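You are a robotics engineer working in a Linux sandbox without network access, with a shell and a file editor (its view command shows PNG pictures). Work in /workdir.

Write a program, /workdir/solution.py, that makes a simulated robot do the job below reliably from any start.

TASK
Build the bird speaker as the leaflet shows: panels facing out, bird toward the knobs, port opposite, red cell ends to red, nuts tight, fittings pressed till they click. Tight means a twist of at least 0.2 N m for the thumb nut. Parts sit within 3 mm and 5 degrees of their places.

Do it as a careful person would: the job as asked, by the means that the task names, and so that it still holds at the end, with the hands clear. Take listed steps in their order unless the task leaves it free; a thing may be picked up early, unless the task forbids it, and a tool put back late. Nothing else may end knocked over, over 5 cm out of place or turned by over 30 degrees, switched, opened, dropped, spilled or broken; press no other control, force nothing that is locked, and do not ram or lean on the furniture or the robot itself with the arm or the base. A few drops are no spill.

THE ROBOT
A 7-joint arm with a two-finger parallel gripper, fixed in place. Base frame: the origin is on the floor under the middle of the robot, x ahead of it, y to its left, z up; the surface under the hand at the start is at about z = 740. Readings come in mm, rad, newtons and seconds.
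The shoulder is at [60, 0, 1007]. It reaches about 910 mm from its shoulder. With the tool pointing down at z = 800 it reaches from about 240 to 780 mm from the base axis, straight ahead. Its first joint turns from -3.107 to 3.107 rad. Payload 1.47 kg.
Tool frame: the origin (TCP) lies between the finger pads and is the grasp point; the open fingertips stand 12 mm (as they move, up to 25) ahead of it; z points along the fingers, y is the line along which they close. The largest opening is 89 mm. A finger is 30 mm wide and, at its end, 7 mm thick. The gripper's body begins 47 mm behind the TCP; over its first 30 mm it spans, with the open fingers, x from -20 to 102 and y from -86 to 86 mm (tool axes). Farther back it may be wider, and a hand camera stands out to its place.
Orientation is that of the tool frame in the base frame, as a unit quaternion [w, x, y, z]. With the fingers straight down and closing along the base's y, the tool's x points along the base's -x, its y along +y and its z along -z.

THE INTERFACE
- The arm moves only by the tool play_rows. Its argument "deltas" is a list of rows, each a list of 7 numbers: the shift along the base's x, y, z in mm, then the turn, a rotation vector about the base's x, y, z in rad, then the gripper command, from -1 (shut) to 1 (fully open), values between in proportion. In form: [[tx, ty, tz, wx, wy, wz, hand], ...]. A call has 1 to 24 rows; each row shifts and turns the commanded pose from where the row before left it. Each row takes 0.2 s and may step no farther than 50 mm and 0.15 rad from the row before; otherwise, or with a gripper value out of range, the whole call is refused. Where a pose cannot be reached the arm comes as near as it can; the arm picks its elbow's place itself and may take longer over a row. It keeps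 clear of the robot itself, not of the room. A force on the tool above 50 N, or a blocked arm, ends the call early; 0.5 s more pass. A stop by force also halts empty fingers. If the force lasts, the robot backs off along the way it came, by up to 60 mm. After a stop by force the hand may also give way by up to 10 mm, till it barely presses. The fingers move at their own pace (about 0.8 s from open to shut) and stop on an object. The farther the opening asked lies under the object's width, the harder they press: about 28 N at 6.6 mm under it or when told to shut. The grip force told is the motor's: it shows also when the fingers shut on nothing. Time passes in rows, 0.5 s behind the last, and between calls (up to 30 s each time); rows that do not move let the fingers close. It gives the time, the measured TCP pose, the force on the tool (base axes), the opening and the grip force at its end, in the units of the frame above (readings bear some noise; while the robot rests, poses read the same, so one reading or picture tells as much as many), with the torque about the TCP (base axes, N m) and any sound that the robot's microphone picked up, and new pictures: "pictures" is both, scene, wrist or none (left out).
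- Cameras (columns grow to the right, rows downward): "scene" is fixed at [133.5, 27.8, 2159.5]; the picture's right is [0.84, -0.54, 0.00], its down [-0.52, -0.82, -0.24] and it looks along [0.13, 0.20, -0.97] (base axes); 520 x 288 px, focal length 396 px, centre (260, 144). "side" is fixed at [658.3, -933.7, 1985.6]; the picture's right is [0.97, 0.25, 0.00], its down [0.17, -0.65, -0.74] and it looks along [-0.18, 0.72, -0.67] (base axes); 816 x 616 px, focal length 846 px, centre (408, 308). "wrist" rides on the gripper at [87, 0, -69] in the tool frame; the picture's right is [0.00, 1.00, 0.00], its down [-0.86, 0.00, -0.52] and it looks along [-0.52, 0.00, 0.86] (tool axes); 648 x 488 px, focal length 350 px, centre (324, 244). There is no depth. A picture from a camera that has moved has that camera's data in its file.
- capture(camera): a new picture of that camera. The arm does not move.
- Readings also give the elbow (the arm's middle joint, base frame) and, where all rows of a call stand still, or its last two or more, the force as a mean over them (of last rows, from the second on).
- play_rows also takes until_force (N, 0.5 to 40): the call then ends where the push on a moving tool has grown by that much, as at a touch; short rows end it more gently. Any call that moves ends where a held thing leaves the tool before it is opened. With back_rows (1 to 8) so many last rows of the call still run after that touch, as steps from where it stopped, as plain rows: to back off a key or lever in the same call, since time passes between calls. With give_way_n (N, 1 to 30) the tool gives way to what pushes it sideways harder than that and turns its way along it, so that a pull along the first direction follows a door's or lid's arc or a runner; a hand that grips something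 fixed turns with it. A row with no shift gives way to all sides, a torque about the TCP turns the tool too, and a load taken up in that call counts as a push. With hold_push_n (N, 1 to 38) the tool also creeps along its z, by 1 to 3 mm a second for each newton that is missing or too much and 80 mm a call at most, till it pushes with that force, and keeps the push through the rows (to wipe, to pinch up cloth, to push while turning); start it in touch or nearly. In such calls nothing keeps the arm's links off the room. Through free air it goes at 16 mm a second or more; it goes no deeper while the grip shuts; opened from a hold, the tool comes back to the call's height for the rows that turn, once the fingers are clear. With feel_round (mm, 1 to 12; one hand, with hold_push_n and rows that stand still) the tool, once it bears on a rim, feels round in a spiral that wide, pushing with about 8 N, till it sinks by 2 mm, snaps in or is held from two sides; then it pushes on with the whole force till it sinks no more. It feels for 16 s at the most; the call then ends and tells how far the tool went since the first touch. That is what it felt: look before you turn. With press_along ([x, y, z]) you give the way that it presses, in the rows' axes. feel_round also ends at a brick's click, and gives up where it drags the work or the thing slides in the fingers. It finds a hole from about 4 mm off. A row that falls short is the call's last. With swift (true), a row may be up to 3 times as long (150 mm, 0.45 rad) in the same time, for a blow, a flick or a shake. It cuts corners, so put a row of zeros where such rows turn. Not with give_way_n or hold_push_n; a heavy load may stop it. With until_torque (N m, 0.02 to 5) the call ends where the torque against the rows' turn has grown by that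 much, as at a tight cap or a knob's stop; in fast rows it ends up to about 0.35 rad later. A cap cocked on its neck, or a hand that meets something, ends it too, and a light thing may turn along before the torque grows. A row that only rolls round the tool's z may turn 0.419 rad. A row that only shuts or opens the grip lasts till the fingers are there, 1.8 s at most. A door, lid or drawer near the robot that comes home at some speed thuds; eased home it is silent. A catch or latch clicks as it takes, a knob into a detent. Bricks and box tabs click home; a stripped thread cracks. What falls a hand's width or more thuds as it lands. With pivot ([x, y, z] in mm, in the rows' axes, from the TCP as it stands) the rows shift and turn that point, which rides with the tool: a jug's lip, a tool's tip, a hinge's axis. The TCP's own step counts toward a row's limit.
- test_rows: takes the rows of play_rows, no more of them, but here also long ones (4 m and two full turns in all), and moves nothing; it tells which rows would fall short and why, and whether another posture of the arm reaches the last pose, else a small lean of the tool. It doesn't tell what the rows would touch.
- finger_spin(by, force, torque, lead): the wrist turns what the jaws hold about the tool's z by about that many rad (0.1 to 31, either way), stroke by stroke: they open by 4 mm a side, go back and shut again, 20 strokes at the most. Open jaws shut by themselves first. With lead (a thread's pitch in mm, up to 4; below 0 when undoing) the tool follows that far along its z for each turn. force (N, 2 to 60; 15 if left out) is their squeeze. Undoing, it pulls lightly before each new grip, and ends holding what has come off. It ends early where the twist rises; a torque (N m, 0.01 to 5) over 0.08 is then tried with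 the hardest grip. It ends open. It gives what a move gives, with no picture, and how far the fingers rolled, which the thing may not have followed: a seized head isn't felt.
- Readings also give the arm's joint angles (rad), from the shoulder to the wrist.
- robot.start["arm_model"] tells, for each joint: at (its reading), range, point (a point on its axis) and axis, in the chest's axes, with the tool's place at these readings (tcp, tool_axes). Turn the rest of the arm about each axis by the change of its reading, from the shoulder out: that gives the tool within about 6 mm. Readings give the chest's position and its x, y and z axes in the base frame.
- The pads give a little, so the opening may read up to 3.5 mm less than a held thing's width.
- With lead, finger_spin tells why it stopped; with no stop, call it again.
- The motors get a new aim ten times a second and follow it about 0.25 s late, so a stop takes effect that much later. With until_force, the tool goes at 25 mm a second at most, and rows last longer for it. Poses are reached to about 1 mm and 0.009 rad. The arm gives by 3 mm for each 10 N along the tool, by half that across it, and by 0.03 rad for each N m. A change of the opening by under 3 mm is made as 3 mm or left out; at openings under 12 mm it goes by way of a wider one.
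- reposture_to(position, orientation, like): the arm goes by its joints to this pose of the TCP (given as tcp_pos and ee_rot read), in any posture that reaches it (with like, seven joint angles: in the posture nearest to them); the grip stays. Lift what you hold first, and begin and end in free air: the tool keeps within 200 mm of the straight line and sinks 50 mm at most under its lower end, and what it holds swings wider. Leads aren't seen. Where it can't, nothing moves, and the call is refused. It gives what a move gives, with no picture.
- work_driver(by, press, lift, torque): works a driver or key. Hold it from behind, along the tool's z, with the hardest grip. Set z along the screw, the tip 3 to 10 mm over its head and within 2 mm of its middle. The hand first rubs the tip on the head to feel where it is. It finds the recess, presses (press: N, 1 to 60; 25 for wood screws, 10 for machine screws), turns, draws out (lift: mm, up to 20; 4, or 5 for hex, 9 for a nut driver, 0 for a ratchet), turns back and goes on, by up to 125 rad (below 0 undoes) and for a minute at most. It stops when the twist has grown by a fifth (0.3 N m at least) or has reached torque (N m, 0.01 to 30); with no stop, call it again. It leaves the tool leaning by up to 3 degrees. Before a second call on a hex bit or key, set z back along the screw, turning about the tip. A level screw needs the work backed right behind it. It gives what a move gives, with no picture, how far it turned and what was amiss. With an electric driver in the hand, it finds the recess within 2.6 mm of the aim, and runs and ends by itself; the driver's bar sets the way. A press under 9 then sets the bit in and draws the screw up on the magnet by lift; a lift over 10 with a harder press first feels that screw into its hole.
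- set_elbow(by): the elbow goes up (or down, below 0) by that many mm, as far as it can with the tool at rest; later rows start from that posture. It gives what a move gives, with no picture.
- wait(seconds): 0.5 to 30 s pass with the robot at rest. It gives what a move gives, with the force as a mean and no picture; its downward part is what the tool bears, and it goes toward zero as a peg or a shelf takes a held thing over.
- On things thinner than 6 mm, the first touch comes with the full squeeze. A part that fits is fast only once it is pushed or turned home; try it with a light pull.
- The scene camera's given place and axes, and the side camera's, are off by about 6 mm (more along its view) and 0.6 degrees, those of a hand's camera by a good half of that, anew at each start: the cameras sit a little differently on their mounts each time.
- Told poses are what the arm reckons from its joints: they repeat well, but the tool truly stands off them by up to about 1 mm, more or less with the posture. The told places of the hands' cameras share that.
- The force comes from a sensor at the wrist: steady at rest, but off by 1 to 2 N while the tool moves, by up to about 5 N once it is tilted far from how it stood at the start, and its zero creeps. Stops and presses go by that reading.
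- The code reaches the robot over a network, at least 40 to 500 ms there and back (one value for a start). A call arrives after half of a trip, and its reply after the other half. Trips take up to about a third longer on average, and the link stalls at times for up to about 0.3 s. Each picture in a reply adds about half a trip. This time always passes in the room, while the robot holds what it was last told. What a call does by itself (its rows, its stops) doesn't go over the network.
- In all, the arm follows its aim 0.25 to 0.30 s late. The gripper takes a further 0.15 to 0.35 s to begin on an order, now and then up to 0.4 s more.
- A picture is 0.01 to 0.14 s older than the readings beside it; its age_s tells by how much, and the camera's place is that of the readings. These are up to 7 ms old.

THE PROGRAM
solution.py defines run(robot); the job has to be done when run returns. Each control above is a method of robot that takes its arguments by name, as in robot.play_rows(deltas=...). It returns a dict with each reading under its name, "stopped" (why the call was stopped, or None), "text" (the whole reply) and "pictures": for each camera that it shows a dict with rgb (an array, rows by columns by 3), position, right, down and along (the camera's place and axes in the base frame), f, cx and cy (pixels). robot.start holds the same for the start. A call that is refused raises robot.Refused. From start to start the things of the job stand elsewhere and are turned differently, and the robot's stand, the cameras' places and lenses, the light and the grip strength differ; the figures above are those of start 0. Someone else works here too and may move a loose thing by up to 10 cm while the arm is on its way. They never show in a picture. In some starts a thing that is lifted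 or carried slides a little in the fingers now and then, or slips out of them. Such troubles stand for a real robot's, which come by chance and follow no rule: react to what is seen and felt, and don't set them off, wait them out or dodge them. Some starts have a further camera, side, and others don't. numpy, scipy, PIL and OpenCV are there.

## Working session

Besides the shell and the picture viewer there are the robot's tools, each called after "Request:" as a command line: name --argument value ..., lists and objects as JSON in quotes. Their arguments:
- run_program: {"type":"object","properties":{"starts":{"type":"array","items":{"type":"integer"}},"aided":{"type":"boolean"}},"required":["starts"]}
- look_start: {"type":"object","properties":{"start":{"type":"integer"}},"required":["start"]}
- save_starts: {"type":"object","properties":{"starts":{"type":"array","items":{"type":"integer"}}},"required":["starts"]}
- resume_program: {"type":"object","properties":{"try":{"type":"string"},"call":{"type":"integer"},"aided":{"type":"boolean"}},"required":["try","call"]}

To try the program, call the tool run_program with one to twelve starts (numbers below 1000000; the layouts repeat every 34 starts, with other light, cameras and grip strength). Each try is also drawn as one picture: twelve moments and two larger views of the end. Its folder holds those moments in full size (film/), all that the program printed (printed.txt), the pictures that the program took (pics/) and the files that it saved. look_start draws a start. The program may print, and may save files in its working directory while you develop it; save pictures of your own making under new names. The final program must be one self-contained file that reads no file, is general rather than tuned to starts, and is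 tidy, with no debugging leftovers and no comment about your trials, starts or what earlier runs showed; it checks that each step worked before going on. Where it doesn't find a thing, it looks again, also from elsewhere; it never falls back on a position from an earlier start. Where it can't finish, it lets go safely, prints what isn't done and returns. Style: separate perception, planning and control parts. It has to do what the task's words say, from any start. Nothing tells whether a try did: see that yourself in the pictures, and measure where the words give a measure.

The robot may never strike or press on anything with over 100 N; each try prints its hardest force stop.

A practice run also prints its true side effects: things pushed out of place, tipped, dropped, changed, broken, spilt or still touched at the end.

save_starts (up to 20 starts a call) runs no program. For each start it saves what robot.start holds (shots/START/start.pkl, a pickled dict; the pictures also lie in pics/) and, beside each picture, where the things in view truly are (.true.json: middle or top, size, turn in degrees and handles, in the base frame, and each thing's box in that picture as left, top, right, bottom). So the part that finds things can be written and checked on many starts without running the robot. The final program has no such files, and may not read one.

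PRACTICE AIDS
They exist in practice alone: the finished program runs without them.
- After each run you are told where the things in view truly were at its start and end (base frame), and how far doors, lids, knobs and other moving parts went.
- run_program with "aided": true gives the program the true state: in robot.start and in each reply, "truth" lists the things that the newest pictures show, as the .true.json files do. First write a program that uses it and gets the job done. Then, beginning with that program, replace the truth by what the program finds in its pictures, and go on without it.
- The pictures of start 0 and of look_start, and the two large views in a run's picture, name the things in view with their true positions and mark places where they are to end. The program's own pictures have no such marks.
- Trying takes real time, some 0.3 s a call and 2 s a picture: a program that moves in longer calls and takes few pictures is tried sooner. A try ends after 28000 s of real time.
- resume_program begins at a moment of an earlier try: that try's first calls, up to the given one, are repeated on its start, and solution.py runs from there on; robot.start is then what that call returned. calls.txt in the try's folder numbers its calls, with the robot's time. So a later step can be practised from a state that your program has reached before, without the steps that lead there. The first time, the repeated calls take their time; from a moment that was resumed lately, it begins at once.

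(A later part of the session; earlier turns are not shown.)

```bash
cd /workdir && cat src/e_scene.py src/f_plan.py
```

```text
# =============================================================================
# Perception: what is known of the bench
# =============================================================================

BORNE_OUT = 0.42    # the least merit of a fit that is believed
UPRIGHT = 0.3       # a part that leans less is taken as it stands
CLEAR_EDGES = 0.55  # with so much support a part is believed even where shadow or sheen hides its colour


@dataclass(eq=False)
class Thing:
    kind: Kind
    frame: np.ndarray
    face: str = ""
    shape: Shape = None     # with all that is built on it

    def __post_init__(self):
        self.shape = self.shape or self.kind.shape

    @property
    def top(self):
        return carry(self.frame, self.shape.skin)[:, 2].max()


class Scene:
    """The plinth with all that is built on it, the leaflet, the trays and the loose parts."""

    def __init__(self):
        self.bench = 740.0
        self.plinth = None
        self.leaflet = None
        self.trays = {}
        self.loose = []
        self.to_do = leaflet_steps()

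    def build(self, step):
        self.to_do.remove(step)
        self.plinth.shape = Shape().add(self.plinth.shape, np.eye(4)).add(step.kind.shape, step.seat)

    def obstacles(self, without=None):
        things = (self.plinth, self.leaflet, *self.trays.values(), *self.loose)
        return [(thing.shape, thing.frame) for thing in things if thing and thing is not without]

    def rest(self, kind):
        return flat(0, 0, self.bench + kind.stands)

    def all_of(self, *kinds):
        return [thing for thing in self.loose if thing.kind in kinds]

    def missing(self, kind):
        return sum(step.kind is kind for step in self.to_do) - len(self.all_of(kind))

    def calibrate(self, views):
        """Finds how the camera sits on its mount, and the bench's height, from views round the plinth."""
        for reach in (7, 3, 2):
            self.plinth.frame = fit_mount(views, PLINTH.shape, self.plinth.frame, reach)
        self.bench = self.plinth.frame[2, 3]
        return min(fit_shape([view], PLINTH.shape, self.plinth.frame, [1e-4] * 6, reach=1).support for view in views)

    def read_holders(self, views):
        """Turns each cell's seat so that its red end comes to the holder's red end."""
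        reds = [view.likeness("red") for view in views]
        for step in (step for step in self.to_do if step.kind is CELL):
            seats = either_way(step.seat)
            shares = [colour_share(views, reds, carry(self.plinth.frame @ seat, HOLDER_END)) for seat in seats]
            note("holder", *shares)
            step.seat = seats[np.argmax(shares)]

    def locate(self, views, kinds, near, radius):
        """Looks anew for all the parts of these kinds that are not known to be elsewhere."""
        before = [thing for thing in self.all_of(*kinds) if norm(thing.frame[:2, 3] - near[:2]) < radius - 15]
        self.loose = [thing for thing in self.loose if thing not in before]
        for kind in kinds:
            count = self.missing(kind)
            for certainty, frame in find(views, kind, self.rest(kind), near, radius, count, self.obstacles()) if count > 0 else ():
                note("found", kind.name, certainty, frame[:3, 3])
                if certainty > (0.2 if kind.guises > 1 else 0.28):
                    self.loose.append(Thing(kind, frame))

    def locate_tray(self, views, kind, parts):
        """Looks for the tray round some parts, the first of which lies square in it. Tells whether it shows."""
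        places = np.array([part.frame[:2, 3] for part in parts])
        guess = flat(*(places.min(axis=0) + places.max(axis=0)) / 2, self.bench, yaw_of(parts[0].frame))
        yaws = np.add.outer(spaced(4), np.linspace(-0.08, 0.08, 9)).ravel()
        others = [(part.shape, part.frame) for part in parts]
        fit = max((fit_resting(views, kind, start, others, 2, 0.02)
                   for start in edge_guesses(views, kind.shape, turns(guess, yaws), others, 50)[:4]), key=lambda fit: fit.support)
        note("tray", fit.support, twist_of(inverse(parts[0].frame) @ fit.frame))
        if fit.support > 0.4:
            self.trays[kind] = Thing(kind, fit.frame)
        return fit.support > 0.4

    def free_slots(self):
        """The slots of the case tray that nothing stands in or lies on, in the tray's frame."""
        tray = self.trays[CASE_TRAY]
        things = [(thing.shape, thing.frame) for thing in self.loose]
        return [slot for slot in PANEL_SLOTS if gap_between(PANEL.shape, tray.frame @ slot, things) > 2]

    def follow(self, host, views, load=(), lost=False):
        """Updates the pose of the plinth or of a tray, which may have slid. Tells whether the views confirm it."""
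        guess, spread = host.frame, [3, 3, 0.3, 1e-4, 1e-4, 0.02]
        others = around(guess, [*self.obstacles(without=host), *load], 300)
        fit = fit_shape(views, host.shape, guess, spread, others)
        if lost or fit.support < 0.55:
            guess = edge_guesses(views, host.shape, turns(guess, np.linspace(-0.15, 0.15, 15)), others, 16)[0]
            fit = max(fit, fit_shape(views, host.shape, guess, spread, others), key=lambda fit: fit.support)
        note(host.kind.name, fit.support, twist_of(inverse(host.frame) @ fit.frame))
        if fit.support > 0.45:
            host.frame = shifted(fit.frame, (self.bench + host.kind.stands - fit.frame[2, 3]) * Z)
        return fit.support > 0.45

    def refit(self, thing, views, fitter):
        """Updates a loose part's pose from close views. Tells whether they confirm it."""
        kind = thing.kind
        fit = fitter(views, kind, thing.frame, around(thing.frame, self.obstacles(without=thing), 300))
        note("spot", fit.support, paint_share(views, kind, fit.frame), twist_of(inverse(thing.frame) @ fit.frame))
        show("spot", views, [(kind.shape, fit.frame)])
        if fit.support < CLEAR_EDGES and merit(views, kind, fit) < BORNE_OUT:
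            return False
        thing.frame = fit.frame
        return True

    def fit_on_seat(self, views, step):
        """Where a part is that should lie on its seat, or at least over it; None if it isn't there."""
        place, shape, others = self.plinth.frame @ step.seat, step.kind.shape, self.obstacles()
        heights = np.arange(0, step.mouth + 6, 2.0)
        best = heights[np.argmax(edge_share(views, shape, place, others, np.outer(heights, Z)))]
        fit = max((fit_shape(views, shape, shifted(place, height * Z), [0.4, 0.4, 2, 0.015, 0.015, 0.02], others)
                   for height in {0.0, best}), key=lambda fit: fit.support)
        note("seated", fit.support, paint_share(views, step.kind, fit.frame), twist_of(inverse(place) @ fit.frame))
        show("seated", views, [(shape, fit.frame), (self.plinth.shape, self.plinth.frame)])
        clear = step.kind in CASE and fit.support >= CLEAR_EDGES
        return fit.frame if clear or merit(views, step.kind, fit) >= BORNE_OUT else None


def paint_share(views, kind, frame):
    paint = kind.paint if tilt_of(frame) < UPRIGHT else kind.fall.paint
    return min(colour_share(views, [view.likeness(colour) for view in views], carry(frame, points)) for colour, points in paint)


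def merit(views, kind, fit):
    """How well edges and colours together bear a fit out."""
    paint = paint_share(views, kind, fit.frame)
    return fit.support * (0.5 + paint) if paint > 0.12 and fit.support > 0.3 else 0.0


def fit_close(views, kind, guess, others):
    """Fits a part that has hardly moved since it was last seen."""
    return fit_resting(views, kind, guess, others, 2, 0.03)


def fit_standing(views, kind, guess, others):
    """Fits a part near the guess. It may have been nudged, or be turned to one of its look-alikes."""
    fit = fit_resting(views, kind, guess, others, 6, 0.06)
    if kind.guises > 1:
        shares = guise_shares(views, kind, fit.frame, others)
        if shares.max() > shares[0] + 0.05:
            note("guises", shares)
            fit = fit_resting(views, kind, turned(fit.frame, spaced(len(shares))[np.argmax(shares)]), others, 1.0, 0.03)
    for _, frame in find(views, kind, flat(0, 0, guess[2, 3]), guess[:3, 3], 25, others=others):
        afresh = fit_resting(views, kind, frame, others, 1.0, 0.03)
        if merit(views, kind, afresh) > max(merit(views, kind, fit), 0.5 * fit.support) + 0.1:
            note("afresh", merit(views, kind, fit), merit(views, kind, afresh))
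            fit = afresh
    return fit


def fit_leaning(views, kind, guess, others):
    """Fits a panel near the guess. It may lean either way in its slot."""
    frames = [upright(guess) @ pose(turn=lean * X) for lean in np.linspace(-SLOT_LEAN, SLOT_LEAN, 15)]
    starts = [guess, *edge_guesses(views, kind.shape, frames, others, 21, 1.0)[:3]]
    return max((fit_close(views, kind, start, others) for start in starts), key=lambda fit: fit.support)


def fit_held(view, kind, held, grip, others):
    """Where a part lies in the hand. It tends to sag; a knock may also shift and turn it between the pads."""
    down = -view.tool[2, :3]
    pads = view.tool @ pose((0, 0, finger_length(grip.width) - 5), np.arctan2(down[0], down[2]) * Y)
    slides = np.stack(np.meshgrid(np.arange(-10, 10.1, 0.5), 0.0, np.arange(-10, 14.1, 0.5)), -1).reshape(-1, 3)
    angles = np.linspace(-0.3, 0.3, 21)
    frames = [pads @ pose(turn=angle * Y) @ inverse(pads) @ view.tool @ held for angle in angles]
    shifts, expected = slides @ pads[:3, :3].T, len(visible_edges(view, kind.shape, view.tool @ held, others)[0])
    shares = np.array([edge_share([view], kind.shape, frame, others, shifts, expected) for frame in frames])
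    oddness = np.add.outer(40 * np.abs(angles), np.abs(slides[:, 0]) + np.maximum(0.15 * slides[:, 2], -slides[:, 2]))
    swing, shift = np.unravel_index(np.argmax(shares - 0.03 * np.log1p(oddness)), shares.shape)
    stays, moves = (fit_shape([view], kind.shape, guess, [0.5, 0.6, 1.0, 0.004, 0.012, 0.004], others, 2.0, inverse(guess) @ pads)
                    for guess in (view.tool @ held, shifted(frames[swing], shifts[shift])))
    fit = moves if moves.support > max(stays.support + 0.03, 0.35) else stays
    return Fit(inverse(view.tool) @ fit.frame, fit.support)


# =============================================================================
# Planning: what the arm can reach, where it can pass and how it takes a part
# =============================================================================

SHOULDER = np.array([60.0, 0.0, 1007.0])
EASY_STRETCH, FULL_STRETCH, FULL_ROLL = 615.0, 641.0, 2.93
HEADROOM = 162.0    # above this height over the bench the way is free
EASY_PLAN = 8.0     # a plan that costs more comes close to an obstacle or to the end of the reach
BRUSH = 1.5         # the hand's shape is drawn so much too large


def wrist_of(tool):
    """The wrist's distance from the shoulder, and the last joint's angle."""
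    axis = tool[:3, 2]
    flange = tool[:3, 3] - 247 * axis
    forearm = np.r_[unit(flange[:2] - SHOULDER[:2]), -0.35]
    outward = unit(forearm - axis * (forearm @ axis))
    roll = np.arctan2(-outward @ tool[:3, 1], outward @ tool[:3, 0])
    return norm(flange - 76 * outward - SHOULDER), roll


def strain(tool):
    """How awkward a pose is for the arm; infinite where it is out of reach."""
    stretch, roll = wrist_of(tool)
    if not 180 < stretch < FULL_STRETCH or abs(roll) > FULL_ROLL:
        return np.inf
    return 0.08 * roll ** 2 + 5 * max(0.0, abs(roll) - 2.5) + max(0.0, stretch - 605) / 15


def bearing(frame):
    return np.arctan2(*(frame[1::-1, 3] - SHOULDER[1::-1]))


def heading_and_lean(tool, roll):
    """Splits a tool's turn into one about the vertical, counted as the last joint does, and a lean."""
    normal = np.cross(-Z, tool[:3, 2])
    lean = unit(normal) * np.arctan2(norm(normal), -tool[2, 2])
    straight = bearing(tool) - roll
    return straight + wrap(yaw_of(pose(turn=-lean) @ tool) - straight), lean


def glide(start, goal, roll, stride):
    """Poses along a straight line that turn the way round which the last joint allows."""
    heading, lean = heading_and_lean(start, roll)
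    last_heading, last_lean = heading_and_lean(goal, roll if angle_between(start, goal) < 0.2 else wrist_of(goal)[1])
    turn = np.hypot(last_heading - heading, norm(last_lean - lean))
    count = int(np.ceil(max(distance(start, goal) / stride, turn / 0.12, 1)))
    return [pose(start[:3, 3] + k * (goal - start)[:3, 3], lean + k * (last_lean - lean))
            @ flat(0, 0, 0, heading + k * (last_heading - heading)) @ DOWNWARD
            for k in np.arange(1, count + 1) / count]


def climb(tool, rise):
    """Poses that go straight up, and in toward the base where the arm's reach ends."""
    poses, inward = [], np.r_[unit(SHOULDER[:2] - tool[:2, 3]), 0]
    count = int(np.ceil(max(rise, 0) / 20))
    for _ in range(count):
        tool = shifted(tool, rise / count * Z)
        while wrist_of(tool)[0] > FULL_STRETCH + 2:
            tool = shifted(tool, inward)
        poses.append(tool)
    return poses


def lowest(tool, load):
    """The height of the lowest point of the hand and of what it holds."""
    points = [carry(tool, hand_shape(round(FULL_OPENING / 2)).skin)]
    points += [carry(tool @ held, shape.skin) for shape, held in load]
    return np.vstack(points)[:, 2].min()


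def visit_cost(tool, grip, opening, part, obstacles, bench):
    """What it costs to come down to a pose, to open or shut there, and to leave with or without the part."""
    hand, held = hand_shape(round(opening)), inverse(grip.tool)
    if carry(tool, hand_shape(round(grip.width)).skin)[:, 2].min() < bench + 1:
        return np.inf
    obstacles = [(shape, frame) for shape, frame in obstacles if distance(frame, tool) < 480]
    gap = gap_between(hand, tool, obstacles)
    for above in climb(tool, bench + HEADROOM - lowest(tool, [(part, held)])):
        if gap < -BRUSH:
            break
        gap = gap_between(hand, above, obstacles, gap)
        if norm(above[:2, 3] - tool[:2, 3]) > 0.5:
            free = above[2, 3] > tool[2, 3] + 25
            gap = min(gap, gap_between(part, above @ held, obstacles) - 2 * BRUSH) if free else -np.inf
    return np.inf if gap < -BRUSH else 3 * (1 - gap / 12) ** 2 + 4 * max(0.0, 1 - gap)


def twins(kind, frame):
    """The poses in which a part looks as it does in this one."""
    return [frame @ flat(0, 0, 0, yaw) for yaw in spaced(kind.symmetry or 24)]


@dataclass
class Transfer:
    grip: Grip
    goal: np.ndarray
    cost: float


def plan_transfer(kind, frame, goals, obstacles, bench, grips):
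    """The cheapest grip that takes the part from its pose to one of the goals, or None."""
    strains, visits = {}, {}

    def cached(table, tool, work, *details):
        key = tuple(np.round(tool[:3].ravel() + 1e-4, 2))
        if key not in table:
            table[key] = work(tool, *details)
        return table[key]

    options = []
    for grip in grips:
        overlean = max(norm(grip.tipped(frame)[:2, 2]) - SLOT_LEAN + 0.02, 0.0) if grip.tip else 0.0
        taking = grip.cost + 80 * overlean + strain(grip.taking(frame)) if overlean < 0.13 else np.inf
        if np.isfinite(taking):
            options += [Transfer(grip, goal, taking + cached(strains, goal @ grip.tool, strain)) for goal in goals]
    best = Transfer(None, None, np.inf)
    for option in sorted(options, key=lambda option: option.cost):
        grip = option.grip
        for tool, opening in ((grip.taking(frame), grip.coming), (option.goal @ grip.tool, grip.going)):
            if option.cost < best.cost:
                option.cost += cached(visits, tool, visit_cost, grip, opening, kind.shape, obstacles, bench)
        if option.cost < best.cost:
            best = option
    return best if best.grip else None


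def straight(grips):
    """The grips that bear a push."""
    return [grip for grip in grips if norm(grip.tool[:2, 3]) < 5 and grip.tool[2, 2] < -0.95]


def plan_pick(scene, parts, goals, grips, limit=np.inf):
    """Of several like parts, the one that is easiest to take to one of the goals; None if none costs under the limit."""
    plans = [(plan_transfer(part.kind, part.frame, goals, scene.obstacles(without=part), scene.bench, grips), part) for part in parts]
    return min(((plan.cost, part) for plan, part in plans if plan and plan.cost < limit),
               key=lambda entry: entry[0], default=(None, None))[1]


def plan_goal(scene, kind, grip, held, goals):
    """The goal to which a part is best brought as it lies in the hand, or None."""
    grip = replace(grip, tool=inverse(held))
    costs = [strain(goal @ grip.tool) for goal in goals]
    costs = [cost + visit_cost(goal @ grip.tool, grip, grip.going, kind.shape, scene.obstacles(), scene.bench)
             if np.isfinite(cost) else cost for cost, goal in zip(costs, goals)]
    return goals[np.argmin(costs)] if np.isfinite(min(costs, default=np.inf)) else None


def plan_press(scene, kind, frame):
    """How the fingertips best press on a part in its place."""
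    plan = plan_transfer(kind, frame, [frame], scene.obstacles(), scene.bench, kind.presses)
    return plan and plan.grip


def plan_parking(scene, panels, goals):
    """A panel, and the seats in a free slot from which a straight grip can take it on; or None."""
    tray = scene.trays[CASE_TRAY]
    for slot in sorted(scene.free_slots(), key=lambda slot: distance(tray.frame @ slot, pose(SHOULDER))):
        seats = [seat for seat in either_way(slot)
                 if plan_pick(scene, [Thing(PANEL, tray.frame @ seat)], goals, straight(PANEL.grips), EASY_PLAN)]
        panel = plan_pick(scene, panels, [tray.frame @ seat for seat in seats], PANEL.grips)
        if panel:
            return panel, seats
    return None


def plan_plinth_place(scene):
    """A place close by at which the arm reaches all the nuts and panels with ease; None if the plinth stands so."""
    tools = [step.seat @ flat(0, 0, step.mouth) @ step.kind.grips[0].tool for step in scene.to_do if step.kind in (NUT, PANEL)]
    start = scene.plinth.frame

    def overreach(frame):
        return max(max(wrist_of(frame @ tool)[0] for tool in tools) - EASY_STRETCH, 0.0)

    if not tools or overreach(start) < 8:
        return None
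    options = []
    for way, slant, yaw in itertools.product((20, 30, 40), both_ways(0.4), both_ways(0.12, 0.24, 0.36)):
        toward = bearing(start) + np.pi + slant
        frame = turned(shifted(start, (way * np.cos(toward), way * np.sin(toward), 0)), yaw)
        options.append((overreach(frame) + 0.1 * way + 15 * abs(yaw) + abs(slant), frame))
    others = scene.obstacles(without=scene.plinth)
    room = min(gap_between(scene.plinth.shape, start, others), 8)
    return next((frame for _, frame in sorted(options, key=lambda option: option[0])
                 if gap_between(scene.plinth.shape, frame, others) >= room), None)


def viewpoint(scene, target, eye, present, load, heading=None):
    """A pose that puts the camera at the eye, or as near as the arm can, with the target well in view."""
    inward = np.r_[unit(SHOULDER[:2] - eye[:2]), 0]
    headings = spaced(24) if heading is None else heading + np.array(both_ways(0.2, 0.4))
    for retreat in np.arange(0, 400, 20):
        place, options = eye + retreat * inward, []
        for yaw, pitch in itertools.product(headings, np.arange(-0.3, 0.95, 0.15)):
            tool = flat(0, 0, 0, yaw) @ DOWNWARD @ pose(turn=pitch * Y)
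            tool[:3, 3] = place - carry(tool, CAMERA[:3, 3])
            right, down, along = carry(inverse(tool @ CAMERA), target)
            aside = np.hypot(right / along, down / along + 0.12)
            if along > 0 and aside < 0.3:
                cost = strain(tool) + 4 * aside + abs(pitch) + 0.3 * angle_between(tool, present)
                options.append((cost, tool))
        for cost, tool in sorted(options, key=lambda option: option[0]):
            if (np.isfinite(cost) and lowest(tool, load) > scene.bench + HEADROOM
                    and gap_between(hand_shape(round(FULL_OPENING)), tool, scene.obstacles(), 25) >= 25):
                return tool
        eye = eye + 5 * Z
    return None
```

```bash
cd /workdir && cat src/g_arm.py src/h_look.py
```

```text
# =============================================================================
# Control: the arm and the gripper
# =============================================================================


class Setback(Exception):
    """Something did not go as planned; the step can be tried again, after a new look at the place."""

    def __init__(self, reason, place=None):
        super().__init__(reason)
        self.place = place


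class Arm:
    """Moves the tool between poses, and keeps its newest readings."""

    def __init__(self, robot):
        self.robot = robot
        self.mount = np.eye(4)
        self.offsets = []
        self.hand = 1.0
        self.clicks = 0
        self.tare = np.zeros(3)
        self._read(robot.start)
        self.aim = self.tool

    def _read(self, reply):
        self.reply = reply
        self.opening = reply["width"]
        self.force = np.array(reply["force"]) - self.tare
        self.swivel, self.roll = reply["joint angles"][2], reply["joint angles"][6]
        self.clicks += "snap" in reply["text"] or "click" in reply["text"]
        picture = (reply.get("pictures") or {}).get("wrist")
        if picture:
            self.view = View(picture, self.opening, self.mount)
            self.tool = self.view.tool
            self.offsets.append(self.tool[:3, 3] - reply["tcp_pos"])
        else:
            turn = Rotation.from_quat(np.roll(reply["ee_rot"], -1)).as_rotvec()
            self.tool = pose(reply["tcp_pos"] + np.median(self.offsets, axis=0), turn)

    def play(self, poses, **options):
        """Runs through the poses, one to a row. Tells whether it came to their end."""
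        poses = list(poses)
        while poses:
            part, poses = poses[:24], poses[24:]
            rows = [[*(b - a)[:3, 3].tolist(), *turn_of(b @ inverse(a)).tolist(), self.hand]
                    for a, b in zip([self.aim] + part, part)]
            self._read(self.robot.play_rows(deltas=rows, **{
                key: value for key, value in options.items() if key != "pictures" or not poses}))
            self.aim = part[-1]
            if self.reply["stopped"] or distance(self.aim, self.tool) > 2.5 + norm(self.force) * 0.35:
                self.aim = self.tool
            if self.reply["stopped"]:
                return False
        return True

    def _rows_through(self, waypoints, stride):
        poses, start, roll = [], self.aim, self.roll
        for waypoint in waypoints:
            poses += glide(start, waypoint, roll, stride)
            start, roll = waypoint, roll if angle_between(start, waypoint) < 0.2 else wrist_of(waypoint)[1]
        return poses

    def move(self, waypoints, stride=40.0, look=False):
        """Goes through free air."""
        poses = self._rows_through(waypoints, stride)
        poses.append(poses[-1] if poses else self.aim)
        if not self.play(poses, **({"pictures": "wrist"} if look else {})):
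            raise Setback("the arm was stopped: " + self.reply["stopped"])
        miss = twist_of(inverse(self.aim) @ self.tool)
        self.aim = self.aim @ pose(0.5 * miss[:3], 0.3 * miss[3:])

    def look(self):
        self.play([self.aim], pictures="wrist")
        return self.view

    def feel(self, waypoints, force, stride=5.0, **options):
        """Goes slowly till something pushes back with the force. Tells whether the way was free."""
        return self.play(self._rows_through(waypoints, stride), until_force=float(force), **options)

    def settle(self, goal, point=(0, 0, 0), within=0.3):
        """Brings a point that rides with the tool to its goal; the joints take their aims in steps."""
        for attempt in range(8):
            self.move([goal], stride=20)
            miss = carry(goal, point) - carry(self.tool, point)
            if norm(miss[:2]) < within + 0.06 * attempt and abs(miss[2]) < 1:
                break
        if norm(miss) > 2.5:
            raise Setback("the arm does not get to its place")

    def zero(self):
        """Takes the present force reading for no force."""
        self.tare = self.tare + self.force
        self.force = np.zeros(3)

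    def press(self, force, depth):
        """Pushes straight down, harder and harder, till something clicks or the force or the depth is reached."""
        start, clicks = self.tool, self.clicks
        outward = np.r_[unit(start[:2, 3] - SHOULDER[:2]), 0]
        for _ in range(24):
            goal = force if self.clicks == clicks else 7.0
            if self.force[2] > goal - 1.5 or self.tool[2, 3] < start[2, 3] - depth:
                break
            sideways = (0.6 * (start - self.tool)[:3, 3] + 0.1 * self.force) * (1, 1, 0)
            deeper = np.clip(0.3 * (goal - self.force[2]), 0.5, 1.8)
            if not self.play([shifted(self.aim, sideways - deeper * (Z + 0.3 * outward))] * 2):
                break
            trace("push", twist_of(self.tool)[:3] - twist_of(start)[:3], self.force, self.clicks)

    def relax(self):
        """Takes the load off the tool, so that it does not spring when it lets go."""
        for _ in range(5):
            if norm(self.force) < 4:
                break
            outward = np.r_[unit(self.tool[:2, 3] - SHOULDER[:2]), 0]
            back = 0.25 * (self.force[2] - 2) * (Z + 0.3 * outward) + 0.12 * self.force * (1, 1, 0)
            self.play([shifted(self.aim, back)] * 2)

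    def feel_round(self, radius):
        self.play([self.aim] * 4, hold_push_n=8.0, press_along=[0, 0, -1], feel_round=float(radius))
        self.aim = shifted(self.tool, -self.force * (0.15, 0.15, 0.3))

    def rub(self, radius, turn, point):
        """Slides in a small spiral, out and in again, under a light push."""
        phase = np.arange(1, 25) / 24
        sizes, angles = np.sin(np.pi * phase), 6 * np.pi * phase
        centre = carry(self.aim, point)
        rows = [flat(*(centre + radius * size * np.array([np.cos(angle), np.sin(angle), 0])), turn * size * np.sin(0.7 * angle))
                @ shifted(self.aim, -centre) for size, angle in zip(sizes, angles)]
        self.play(rows, hold_push_n=4.0, press_along=[0, 0, -1])
        self.aim = shifted(self.tool, -self.force * (0.15, 0.15, 0.3))

    def set_hand(self, opening):
        """The fingers go to this opening during the next move."""
        self.hand = float(np.clip(2 * opening / FULL_OPENING - 1, -1, 1))

    def open_to(self, opening):
        self.set_hand(opening)
        self.play([self.aim] * 2)

    def straighten_elbow(self):
        """Takes the posture with the elbow upright, from which the wrist turns equally far both ways."""
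        turn = np.roll(Rotation.from_matrix(self.tool[:3, :3]).as_quat(), 1)
        like = [float(bearing(self.tool)), -0.3, 0, 2.1, 0, 1.35, float(wrist_of(self.tool)[1])]
        try:
            self._read(self.robot.reposture_to(position=list(self.reply["tcp_pos"]), orientation=turn.tolist(), like=like))
        except self.robot.Refused:
            return
        self.aim = self.tool

    def spin(self, angle, **options):
        """Turns what is between the fingers. Tells how far they rolled, and whether the twist stopped them."""
        self._read(self.robot.finger_spin(by=float(angle), **options))
        self.aim = self.tool
        self.set_hand(self.opening)
        rolled = re.search(r"fingers rolled: (-?[\d.]+)", self.reply["text"])
        return abs(float(rolled[1])) if rolled else 0.0, "twist" in (self.reply["stopped"] or "")


# =============================================================================
# Control: looking about
# =============================================================================


@dataclass
class Hold:
    part: Thing
    grip: Grip
    held: np.ndarray    # the part's pose in the tool's frame
    tries: int = 0      # how often it has been aimed at its seat


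class Lookout:
    """Carries the hand over the bench, and takes the pictures from which the scene is known."""

    def __init__(self, robot):
        self.arm = Arm(robot)
        self.scene = Scene()
        self.hold = None
        self.stock_in_doubt = False

    @property
    def load(self):
        return [(self.hold.part.shape, self.hold.held)] if self.hold else []

    def way_up(self, tool):
        return climb(tool, self.scene.bench + HEADROOM - lowest(tool, self.load))

    def travel(self, goal, look=False):
        """Goes up into free air, across, and down to the goal."""
        arm = self.arm
        if norm((goal - arm.aim)[:2, 3]) < 10 and angle_between(goal, arm.aim) < 0.1:
            arm.move([goal], look=look)
        else:
            arm.move([*self.way_up(arm.aim), *self.way_up(goal)[::-1], goal], look=look)

    def look_at(self, target, eye, heading=None):
        tool = viewpoint(self.scene, target, eye, self.arm.tool, self.load, heading)
        if tool is None:
            raise Setback("no view of the place can be had")
        self.travel(tool, look=True)
        self.arm.view.carried = self.load
        return self.arm.view

    def overlook(self, direction, radius, height):
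        spoke = np.array([np.cos(direction), np.sin(direction), 0])
        foot = SHOULDER * (1, 1, 0) + self.scene.bench * Z
        return self.look_at(foot + radius * spoke, foot + (radius - 70) * spoke + height * Z, heading=direction)

    def look_round(self, place, height, twist=0.0):
        """Views from three sides of a place at this height over the bench."""
        target = np.r_[place[:2], self.scene.bench + height]
        toward = np.arctan2(*(SHOULDER - target)[1::-1]) + twist
        eyes = [target + (130 * np.cos(toward + turn), 130 * np.sin(toward + turn), 300) for turn in (-1.9, 0, 1.9)]
        return [self.look_at(target, eye) for eye in eyes]

    def sweep(self):
        """Views of the bench to both sides of the plinth."""
        frame = self.scene.plinth.frame
        radius = norm(frame[:2, 3] - SHOULDER[:2]) + 70
        return [self.overlook(bearing(frame) + side, radius, 400) for side in (-0.4, 0.4)]

    def find_plinth(self):
        """Looks from high up, in one direction after the other. Gives the view that shows the plinth."""
        scene = self.scene
        first = bearing(scene.plinth.frame if scene.plinth else self.arm.tool)
        for turn in (0, 0.4, -0.4, 0.9, -0.9, 1.5, -1.5):
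            view = self.overlook(first + turn, 570, 520)
            middle = SHOULDER + 570 * np.array([np.cos(first + turn), np.sin(first + turn), 0])
            shape = scene.plinth.shape if scene.plinth else PLINTH.shape
            for certainty, frame in find([view], replace(PLINTH, shape=shape), scene.rest(PLINTH), middle, 400):
                note("plinth found", certainty, frame[:3, 3])
                if certainty > 0.15:
                    scene.plinth = scene.plinth or Thing(PLINTH, frame)
                    scene.plinth.frame = frame
                    return view
        raise Setback("the plinth is not to be seen")

    def calibrate(self, wide):
        scene, views = self.scene, [wide]
        centre, middle = scene.plinth.frame[:3, 3], bearing(scene.plinth.frame)
        for turn, height, pitch in ((2.2, 200, 0), (0.8, 270, 0.35), (-0.8, 210, -0.2), (-2.2, 270, 0.2)):
            tool = flat(*centre[:2], scene.bench + height, middle + turn) @ DOWNWARD
            self.travel(tool @ pose((0, 0, height - 40), pitch * Y) @ pose((0, 0, 40 - height)), look=True)
            views.append(self.arm.view)
        support = scene.calibrate(views)
        note("calibration", support, twist_of(self.arm.mount), scene.bench)
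        if support < 0.4:
            self.arm.mount[:] = np.eye(4)
            raise Setback("the views of the plinth disagree")
        scene.read_holders(views[1:])

    def limber_up(self):
        """Takes the hand to a place from which the arm can set its elbow upright, and does so."""
        arm, height = self.arm, self.scene.bench + 360
        arm.move([*climb(arm.aim, height - arm.aim[2, 3]), flat(340, 290, height, 0.8) @ DOWNWARD])
        arm.straighten_elbow()

    def survey(self):
        scene = self.scene
        self.limber_up()
        views = [self.find_plinth()]
        self.calibrate(views[0])
        views += self.sweep()
        centre = scene.plinth.frame[:3, 3]
        for _, frame in find(views, LEAFLET, scene.rest(LEAFLET), centre, 400):
            scene.leaflet = Thing(LEAFLET, frame)
        for tray, kinds, height in ((FITTINGS_TRAY, FITTINGS, 20), (CASE_TRAY, CASE, 60)):
            scene.locate(views, [kind for kind in kinds if kind is not CARD], centre, 520)
            if not scene.all_of(*kinds):
                raise Setback(f"the {tray.name} is not to be seen")
            places = np.array([thing.frame[:2, 3] for thing in scene.all_of(*kinds)])
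            middle = np.mean(np.percentile(places, (15, 85), axis=0), axis=0)
            scene.loose = [thing for thing in scene.loose if thing.kind not in kinds]
            close = self.look_round(middle, height)
            scene.locate(close, kinds, middle, 280)
            if not (scene.all_of(kinds[0]) and scene.locate_tray(close, tray, scene.all_of(*kinds))):
                raise Setback(f"the {tray.name} is not to be made out")
        self.take_stock()
        show("survey", views, scene.obstacles(), False)

    def inspect(self, place, twist=0.0):
        self.scene.locate(self.look_round(place, 35, twist), PARTS, place, 160)

    def take_stock(self):
        """Looks for the parts that are not accounted for: over the whole bench, then closely where they may be."""
        scene, self.stock_in_doubt = self.scene, False
        for twist in (0.5, -0.5):
            lacking = [kind for kind in PARTS if scene.missing(kind) > 0]
            note("lacking", [kind.name for kind in lacking])
            if not lacking:
                return
            frame = scene.plinth.frame
            views = [self.overlook(bearing(frame) + side + 0.2 * twist, radius, 380)
                     for side, radius in ((-0.7, 560), (-0.3, 720), (0, 450), (0.3, 720), (0.7, 560))]
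            for kind in lacking:
                hints = find(views, kind, scene.rest(kind), frame[:3, 3], 600, scene.missing(kind) + 1, scene.obstacles())
                for certainty, hint in hints:
                    note("hint", kind.name, certainty, hint[:3, 3])
                    if scene.missing(kind) > 0:
                        self.inspect(hint[:3, 3], twist)

    def face_panel(self, panel, side=0):
        """Looks at the near or the far side of a panel, where its lean shows."""
        turn = sorted(spaced(2), key=lambda turn: turned(panel.frame, turn)[:2, 1] @ (SHOULDER - panel.frame[:3, 3])[:2])[side]
        front = turned(upright(panel.frame), turn)
        view = self.look_at(carry(front, (0, 0, 55)), carry(front, (0, -170, 260)))
        if not panel.face:
            panel.frame = panel.frame @ flat(0, 0, 0, turn)
        if not self.scene.refit(panel, [view], fit_leaning):
            raise Setback("a panel is not where it was seen", front[:3, 3])
        return view

    def name_panels(self):
        """Reads each panel's relief, from the side that faces the robot first."""
        for panel in (panel for panel in self.scene.all_of(PANEL) if not panel.face):
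            readings = []
            for side in (0, 1):
                readings.append((*read_panel(self.face_panel(panel, side), panel.frame), panel.frame))
                if readings[-1][0] > PLAIN_BACK:
                    break
            _, panel.face, panel.frame = max(readings, key=lambda reading: reading[0])
```

```bash
cd /workdir && cat src/i_job.py
```

```text
# =============================================================================
# Control: the job
# =============================================================================

NUT_TWIST = 0.3     # N m; tight is 0.2
FIRM_PUSH = 43.0    # N
SEATED = 3.5        # mm; a part that seems higher over its seat is not down
TRIES = 8


@dataclass
class Target:
    host: Thing         # the plinth, or None for a place in the base frame
    seat: np.ndarray
    mouth: float
    catch: float = 0.0

    @property
    def frame(self):
        return self.host.frame @ self.seat if self.host else self.seat


class Builder(Lookout):
    """Takes the parts one by one and puts them in their places."""

    def __init__(self, robot):
        super().__init__(robot)
        self.spoilt = []    # grips that met an obstacle in this step
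        self.fast_at = 0    # the count of clicks and tight stops when the part was taken

    @property
    def fast(self):
        return self.arm.clicks > self.fast_at

    def spot(self, part, grip):
        """Looks at a part from just above it. Tells whether it lies as was thought."""
        arm, before = self.arm, part.frame
        tool = grip.taking(part.frame)
        arm.set_hand(grip.coming)
        self.travel(climb(tool, part.top + 25 - lowest(tool, []))[-1], look=True)
        if not self.scene.refit(part, [arm.view], fit_close if part.kind is PANEL else fit_standing):
            raise Setback(f"the {part.kind.name} is not where it was seen", before[:3, 3])
        return distance(part.frame, before) < 6 and angle_between(part.frame, before) < 0.15

    def grasp(self, part, grip):
        """Comes down round a part and shuts the fingers. Gives the part's pose in the hand."""
        arm = self.arm
        tool = grip.taking(part.frame)
        arm.settle(climb(tool, part.top + 3 - lowest(tool, []))[-1], within=0.8)
        arm.zero()
        if arm.feel([tool], 6, stride=3):
            arm.settle(tool, within=0.7)
        elif arm.tool[2, 3] > tool[2, 3] + 2.5:
            self.spoilt.append(grip)
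            raise Setback(f"something is in the way of the {part.kind.name}", part.frame[:3, 3])
        arm.open_to(0)
        error = twist_of(inverse(tool) @ arm.tool)
        note("grip", arm.opening, arm.reply["grip_force"], arm.force, error)
        if abs(arm.opening - grip.width) > 1.3:
            arm.open_to(grip.coming)
            raise Setback(f"the fingers missed the {part.kind.name}", part.frame[:3, 3])
        return pose((-error[0], 0, -error[2]), (0, -error[4], 0)) @ inverse(grip.tool)

    def fetch(self, part, goals, grips):
        """Takes a part so that it can be brought to one of the goals; gives that goal."""
        arm, scene = self.arm, self.scene
        if part.kind is PANEL:
            self.face_panel(part)
        for _ in range(3):
            plan = plan_transfer(part.kind, part.frame, goals, scene.obstacles(without=part), scene.bench, grips)
            if plan is None:
                raise Setback(f"no grip takes the {part.kind.name} to its place", part.frame[:3, 3])
            note("plan", plan.cost, plan.grip.cost, plan.grip.tip, np.arccos(-plan.grip.tool[2, 2]))
            if self.spot(part, plan.grip):
                break
        self.hold = Hold(part, plan.grip, self.grasp(part, plan.grip))
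        scene.loose.remove(part)
        arm.feel([shifted(arm.aim, 15 * Z)], 25)
        self.fast_at = arm.clicks
        self.check_hold()
        return plan.goal

    def holds(self):
        return self.arm.opening > self.hold.grip.width - 1.2

    def check_hold(self):
        if not self.holds():
            raise Setback(f"the {self.hold.part.kind.name} has left the fingers")

    def measure(self, others=()):
        """Measures in the newest picture where the part lies in the hand. Tells whether it shows there."""
        hold = self.hold
        self.check_hold()
        fit = fit_held(self.arm.view, hold.part.kind, hold.held, hold.grip, others)
        note("held", fit.support, twist_of(fit.frame @ hold.grip.tool))
        if fit.support > 0.35:
            hold.held = fit.frame
        return fit.support > 0.35

    def sight(self, target):
        """Measures in the newest picture where the part lies in the hand, and where its host is."""
        arm, hold = self.arm, self.hold
        measured = self.measure()
        load = [(hold.part.shape, arm.tool @ hold.held)]
        found = not target.host or self.scene.follow(target.host, [arm.view], load)
        show("sight", [arm.view], [*load, *([(target.host.shape, target.host.frame)] if target.host else [])], False)
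        if not measured:
            raise Setback(f"the {hold.part.kind.name} lies oddly in the hand")
        if not found:
            raise Setback("the plinth is not where it was seen")
        slide = hold.held @ hold.grip.tool
        if norm(slide[:3, 3]) > 3 or norm(turn_of(slide)) > 0.05:
            if plan_goal(self.scene, hold.part.kind, hold.grip, hold.held, [target.frame]) is None:
                raise Setback(f"the {hold.part.kind.name} has slid too far in the fingers")

    def over(self, target, height):
        """The tool's pose with the part at that height above its seat."""
        return shifted(target.frame, height * Z) @ inverse(self.hold.held)

    def height_over(self, target):
        return (self.arm.tool @ self.hold.held)[2, 3] - target.frame[2, 3]

    def aim_at(self, target):
        """Brings the part just over the mouth of its seat. The last stretch is felt, as the part may have sagged."""
        arm = self.arm
        tool = self.over(target, target.mouth + 4)
        self.travel([tool, *self.way_up(tool)][-1], look=True)
        self.sight(target)
        for _ in range(3):
            self.travel(climb(self.over(target, target.mouth + 4), 10)[-1], look=True)
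            self.sight(target)
            arm.zero()
            if arm.feel([self.over(target, target.mouth + 2)], 4, stride=3):
                arm.settle(self.over(target, target.mouth + 1.5), self.hold.held[:3, 3])
                state(self, "aimed", target)
                return
            state(self, "early", target)
        raise Setback(f"something is in the {self.hold.part.kind.name}'s way")

    def sink(self, target):
        """Goes down till the part bears on something; slowly at first and at last."""
        arm, height = self.arm, self.height_over(target)
        levels = [level for count, level in enumerate(np.arange(height - 1.5, -3.1, -1.5)) if count < 4 or level < 12 or count % 3 == 0]
        arm.play([shifted(arm.aim, (level - height) * Z) for level in levels], until_force=5.0)
        state(self, "down", target)
        self.check_hold()
        return self.height_over(target)

    def insert(self, target):
        """Lowers the part into what guides it, and feels about where it catches on an edge."""
        arm, hold, kind = self.arm, self.hold, self.hold.part.kind
        inside = max(target.catch, 1.5)
        for attempt in range(4):
            height = self.sink(target)
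            if kind.snug or inside < height < target.mouth - 15:
                arm.press(kind.snug or 10, height)
                state(self, "press", target)
                arm.relax()
            if self.fast:
                return
            if kind is CARD or self.height_over(target) > inside:
                arm.look()
                self.measure(around(target.frame, self.scene.obstacles(), 200))
                show("stuck", [arm.view], [(kind.shape, arm.tool @ hold.held)])
                state(self, "measured", target)
            height = self.height_over(target)
            if height < inside:
                return
            if attempt == 3 or kind is PANEL and height > target.mouth - 15 and hold.tries < 2:
                break
            if height > target.mouth - 3 and attempt == 1:
                arm.feel_round(2.5)
            else:
                arm.rub(1.0 + 0.3 * attempt, 0.015 + 0.005 * attempt, hold.held[:3, 3])
            state(self, "round", target)
            arm.relax()
        raise Setback(f"the {kind.name} does not go in")

    def press_home(self, target):
        """Presses the part onto its seat, till it clicks or the fingers begin to slide on it."""
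        self.arm.press(30 if target.catch else 8, self.height_over(target) + 1.8)
        state(self, "press", target)
        self.arm.relax()

    def thumb_home(self, kind, frame, height):
        """Presses a fitting home with the fingertips, harder than a grip bears."""
        arm = self.arm
        press = plan_press(self.scene, kind, frame)
        if press is None:
            raise Setback(f"the fingertips cannot get at the {kind.name}")
        tool = frame @ press.tool
        arm.open_to(0)
        self.travel(shifted(tool, (height + 12) * Z))
        arm.settle(shifted(tool, (height + 4) * Z), within=0.6)
        arm.zero()
        arm.feel([shifted(tool, -2 * Z)], 5, stride=1.5)
        note("thumb touch", press.cost, twist_of(inverse(tool) @ arm.tool), arm.force)
        arm.press(FIRM_PUSH, 8)
        note("thumb press", twist_of(inverse(tool) @ arm.tool), arm.force, arm.clicks)
        arm.relax()
        arm.move(climb(arm.aim, 40), stride=15)

    def screw_on(self, frame, left):
        """Spins a nut down what is left of its thread, till it does not yield to the full twist."""
        arm = self.arm
        for _ in range(8):
            rolled, stopped = arm.spin(31, force=15, torque=NUT_TWIST, lead=THREAD_PITCH)
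            note("spin", rolled, stopped, carry(inverse(frame), arm.tool[:3, 3]), arm.opening, arm.reply["stopped"])
            if stopped and rolled < 0.3:
                arm.clicks += 1
                return
            left = max(left - rolled * THREAD_PITCH / (2 * np.pi), 0)
            centre = carry(frame, NUT.grips[0].tool[:3, 3] + (left + 2.5) * Z)
            arm.settle(flat(*centre, yaw_of(arm.tool)) @ DOWNWARD, within=0.5)

    def tighten(self, frame, height):
        """Goes back to a nut that is on its rod, and screws it down."""
        arm = self.arm
        plan = plan_transfer(NUT, frame, [frame], self.scene.obstacles(), self.scene.bench, NUT.grips)
        if plan is None:
            raise Setback("the fingers cannot get at the nut")
        tool = shifted(frame, (height + 2.5) * Z) @ plan.grip.tool
        arm.set_hand(plan.grip.coming)
        self.travel(shifted(tool, 15 * Z))
        if arm.feel([tool], 6, stride=3):
            self.screw_on(frame, height)
        arm.move(climb(arm.aim, 45), stride=15)

    def let_go(self):
        arm, hold = self.arm, self.hold
        arm.relax()
        arm.open_to(max(hold.grip.going, arm.opening))
        self.hold = None
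        arm.move(climb(arm.aim, 45), stride=15, look=True)
        return hold.part

    def set_in_slot(self, target):
        self.aim_at(target)
        self.insert(target)
        self.press_home(target)
        part = self.let_go()
        part.frame = target.frame
        self.scene.loose.append(part)

    def put_back(self):
        raise Setback("todo")

    def draw_plinth_closer(self):
        """Slides the plinth toward the robot, by the card's socket, where a nut would be out of reach."""
        arm, scene, plinth = self.arm, self.scene, self.scene.plinth
        goal = plan_plinth_place(scene)
        if goal is None:
            return
        grip = min(PLINTH.grips, key=lambda grip: grip.cost + strain(plinth.frame @ grip.tool) + strain(goal @ grip.tool))
        arm.set_hand(grip.coming)
        self.travel(self.way_up(plinth.frame @ grip.tool)[-1], look=True)
        if not scene.follow(plinth, [arm.view]):
            raise Setback("the plinth is not where it was seen")
        self.grasp(plinth, grip)
        arm.feel([goal @ grip.tool], 20, stride=4)
        plinth.frame = flat(*(arm.tool @ inverse(grip.tool))[:2, 3], scene.bench, yaw_of(arm.tool @ inverse(grip.tool)))
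        arm.open_to(grip.coming)
        arm.move(self.way_up(arm.aim), stride=15, look=True)
        if not scene.follow(plinth, [arm.view]):
            raise Setback("the plinth is not where it was put")

    def choose(self, step, goals):
        """The part for a step and the grips to take it by. A far panel is first parked in an emptied slot."""
        scene, kind = self.scene, step.kind
        if self.stock_in_doubt or scene.missing(kind) > 0:
            self.take_stock()
        if kind is PANEL:
            self.name_panels()
        parts = [part for part in scene.all_of(kind) if part.face == step.face]
        if not parts:
            raise Setback(f"the {step.name} is not to be seen")
        grips = [grip for grip in kind.grips if grip not in self.spoilt] or kind.grips
        if kind is PANEL:
            part = plan_pick(scene, parts, goals, straight(grips), EASY_PLAN)
            if part:
                return part, straight(grips)
            parking = plan_parking(scene, parts, goals)
            if parking:
                self.park(*parking)
                return parking[0], straight(grips)
        return plan_pick(scene, parts, goals, grips) or parts[0], grips

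    def park(self, panel, seats):
        tray = self.scene.trays[CASE_TRAY]
        goal = self.fetch(panel, [tray.frame @ seat for seat in seats], PANEL.grips)
        self.set_in_slot(Target(tray, inverse(tray.frame) @ goal, PANEL_SLOT_DEPTH))

    def bring(self, step):
        """Takes a part to its seat, makes it fast as far as the grip allows, and lets go."""
        arm, scene, hold = self.arm, self.scene, self.hold
        goals = twins(step.kind, scene.plinth.frame @ step.seat)
        goal = plan_goal(scene, step.kind, hold.grip, hold.held, goals) if hold and hold.tries != 2 else None
        if goal is None:
            if hold:
                hold.tries += 1
                self.put_back()
            part, grips = self.choose(step, goals)
            goal = self.fetch(part, goals, grips)
        self.hold.tries += 1
        target = Target(scene.plinth, inverse(scene.plinth.frame) @ goal, step.mouth, step.catch)
        self.aim_at(target)
        self.insert(target)
        if step.kind is NUT:
            arm.relax()
            self.screw_on(target.frame, THREAD)
        elif not self.fast:
            self.press_home(target)
        self.let_go()

    def find_on_seat(self, step, views=None):
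        """The pose of the step's part if it lies on its seat or just over it, else None."""
        scene = self.scene
        place = scene.plinth.frame @ step.seat
        views = views or self.look_round(place[:3, 3], height=min(place[2, 3] - scene.bench, 60))
        if not scene.follow(scene.plinth, views, [(step.kind.shape, place)]):
            return None
        return scene.fit_on_seat(views, step)

    def fit(self, step):
        """One try at a step. An earlier try may have left the part in the hand, or on its seat."""
        scene, kind = self.scene, step.kind
        frame = self.find_on_seat(step) if not self.hold and scene.missing(kind) > 0 else None
        limit = step.catch + SEATED
        if frame is None:
            self.bring(step)
            frame = self.find_on_seat(step, [self.arm.view])
            if frame is None or frame[2, 3] > scene.bench + step.seat[2, 3] + limit:
                frame = self.find_on_seat(step)
        place = scene.plinth.frame @ step.seat
        if frame is None:
            raise Setback(f"the {step.name} is not in its place", place[:3, 3])
        height = max(frame[2, 3] - place[2, 3], 0.0)
        if height > limit:
            scene.loose.append(Thing(kind, frame, step.face))
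            raise Setback(f"the {step.name} has not gone down to its seat")
        if step.catch and not self.fast:
            if kind is NUT:
                self.tighten(place, height)
            else:
                self.thumb_home(kind, place, height)
            if not self.fast:
                raise Setback(f"the {step.name} is not fast")
            if self.find_on_seat(step, [self.arm.look()]) is None and self.find_on_seat(step) is None:
                raise Setback(f"the {step.name} has left its place", place[:3, 3])

    def recover(self, setback):
        """Gets the hand into free air, and brings what is known of the bench up to date."""
        arm, scene, place = self.arm, self.scene, setback.place
        arm.relax()
        if self.hold and not self.holds():
            place, self.hold = arm.tool[:3, 3], None
        if self.hold and not arm.feel(self.way_up(arm.aim), 7) and self.holds():
            note("jammed", arm.force)
            self.let_go()
        arm.move(self.way_up(arm.aim), stride=10)
        if not scene.plinth or not scene.loose:
            return
        if not self.hold:
            arm.set_hand(FULL_OPENING)
        if place is None:
            views = self.look_round(carry(scene.plinth.frame, (0, -20, 0)), 60)
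            if not scene.follow(scene.plinth, views):
                self.find_plinth()
        elif not self.hold:
            self.inspect(place)
            self.stock_in_doubt = True

    def persist(self, action, *details):
        """Tries an action till it works. Tells whether it did."""
        self.spoilt, self.fast_at, setback = [], self.arm.clicks, None
        for _ in range(TRIES):
            try:
                if setback:
                    self.recover(setback)
                action(*details)
                return True
            except Setback as error:
                setback = error
                note("SETBACK", error, error.place)
                print(f"Setback: {error}.")
        return False

    def run(self):
        scene = self.scene
        if scene.plinth or (self.persist(self.survey) and self.persist(self.draw_plinth_closer)):
            while scene.to_do:
                step = scene.to_do[0]
                checkpoint(self, step)
                if not self.persist(self.fit, step):
                    break
                scene.build(step)
        self.arm.move(self.way_up(self.arm.aim))


def run(robot):
    Builder(robot).run()
```

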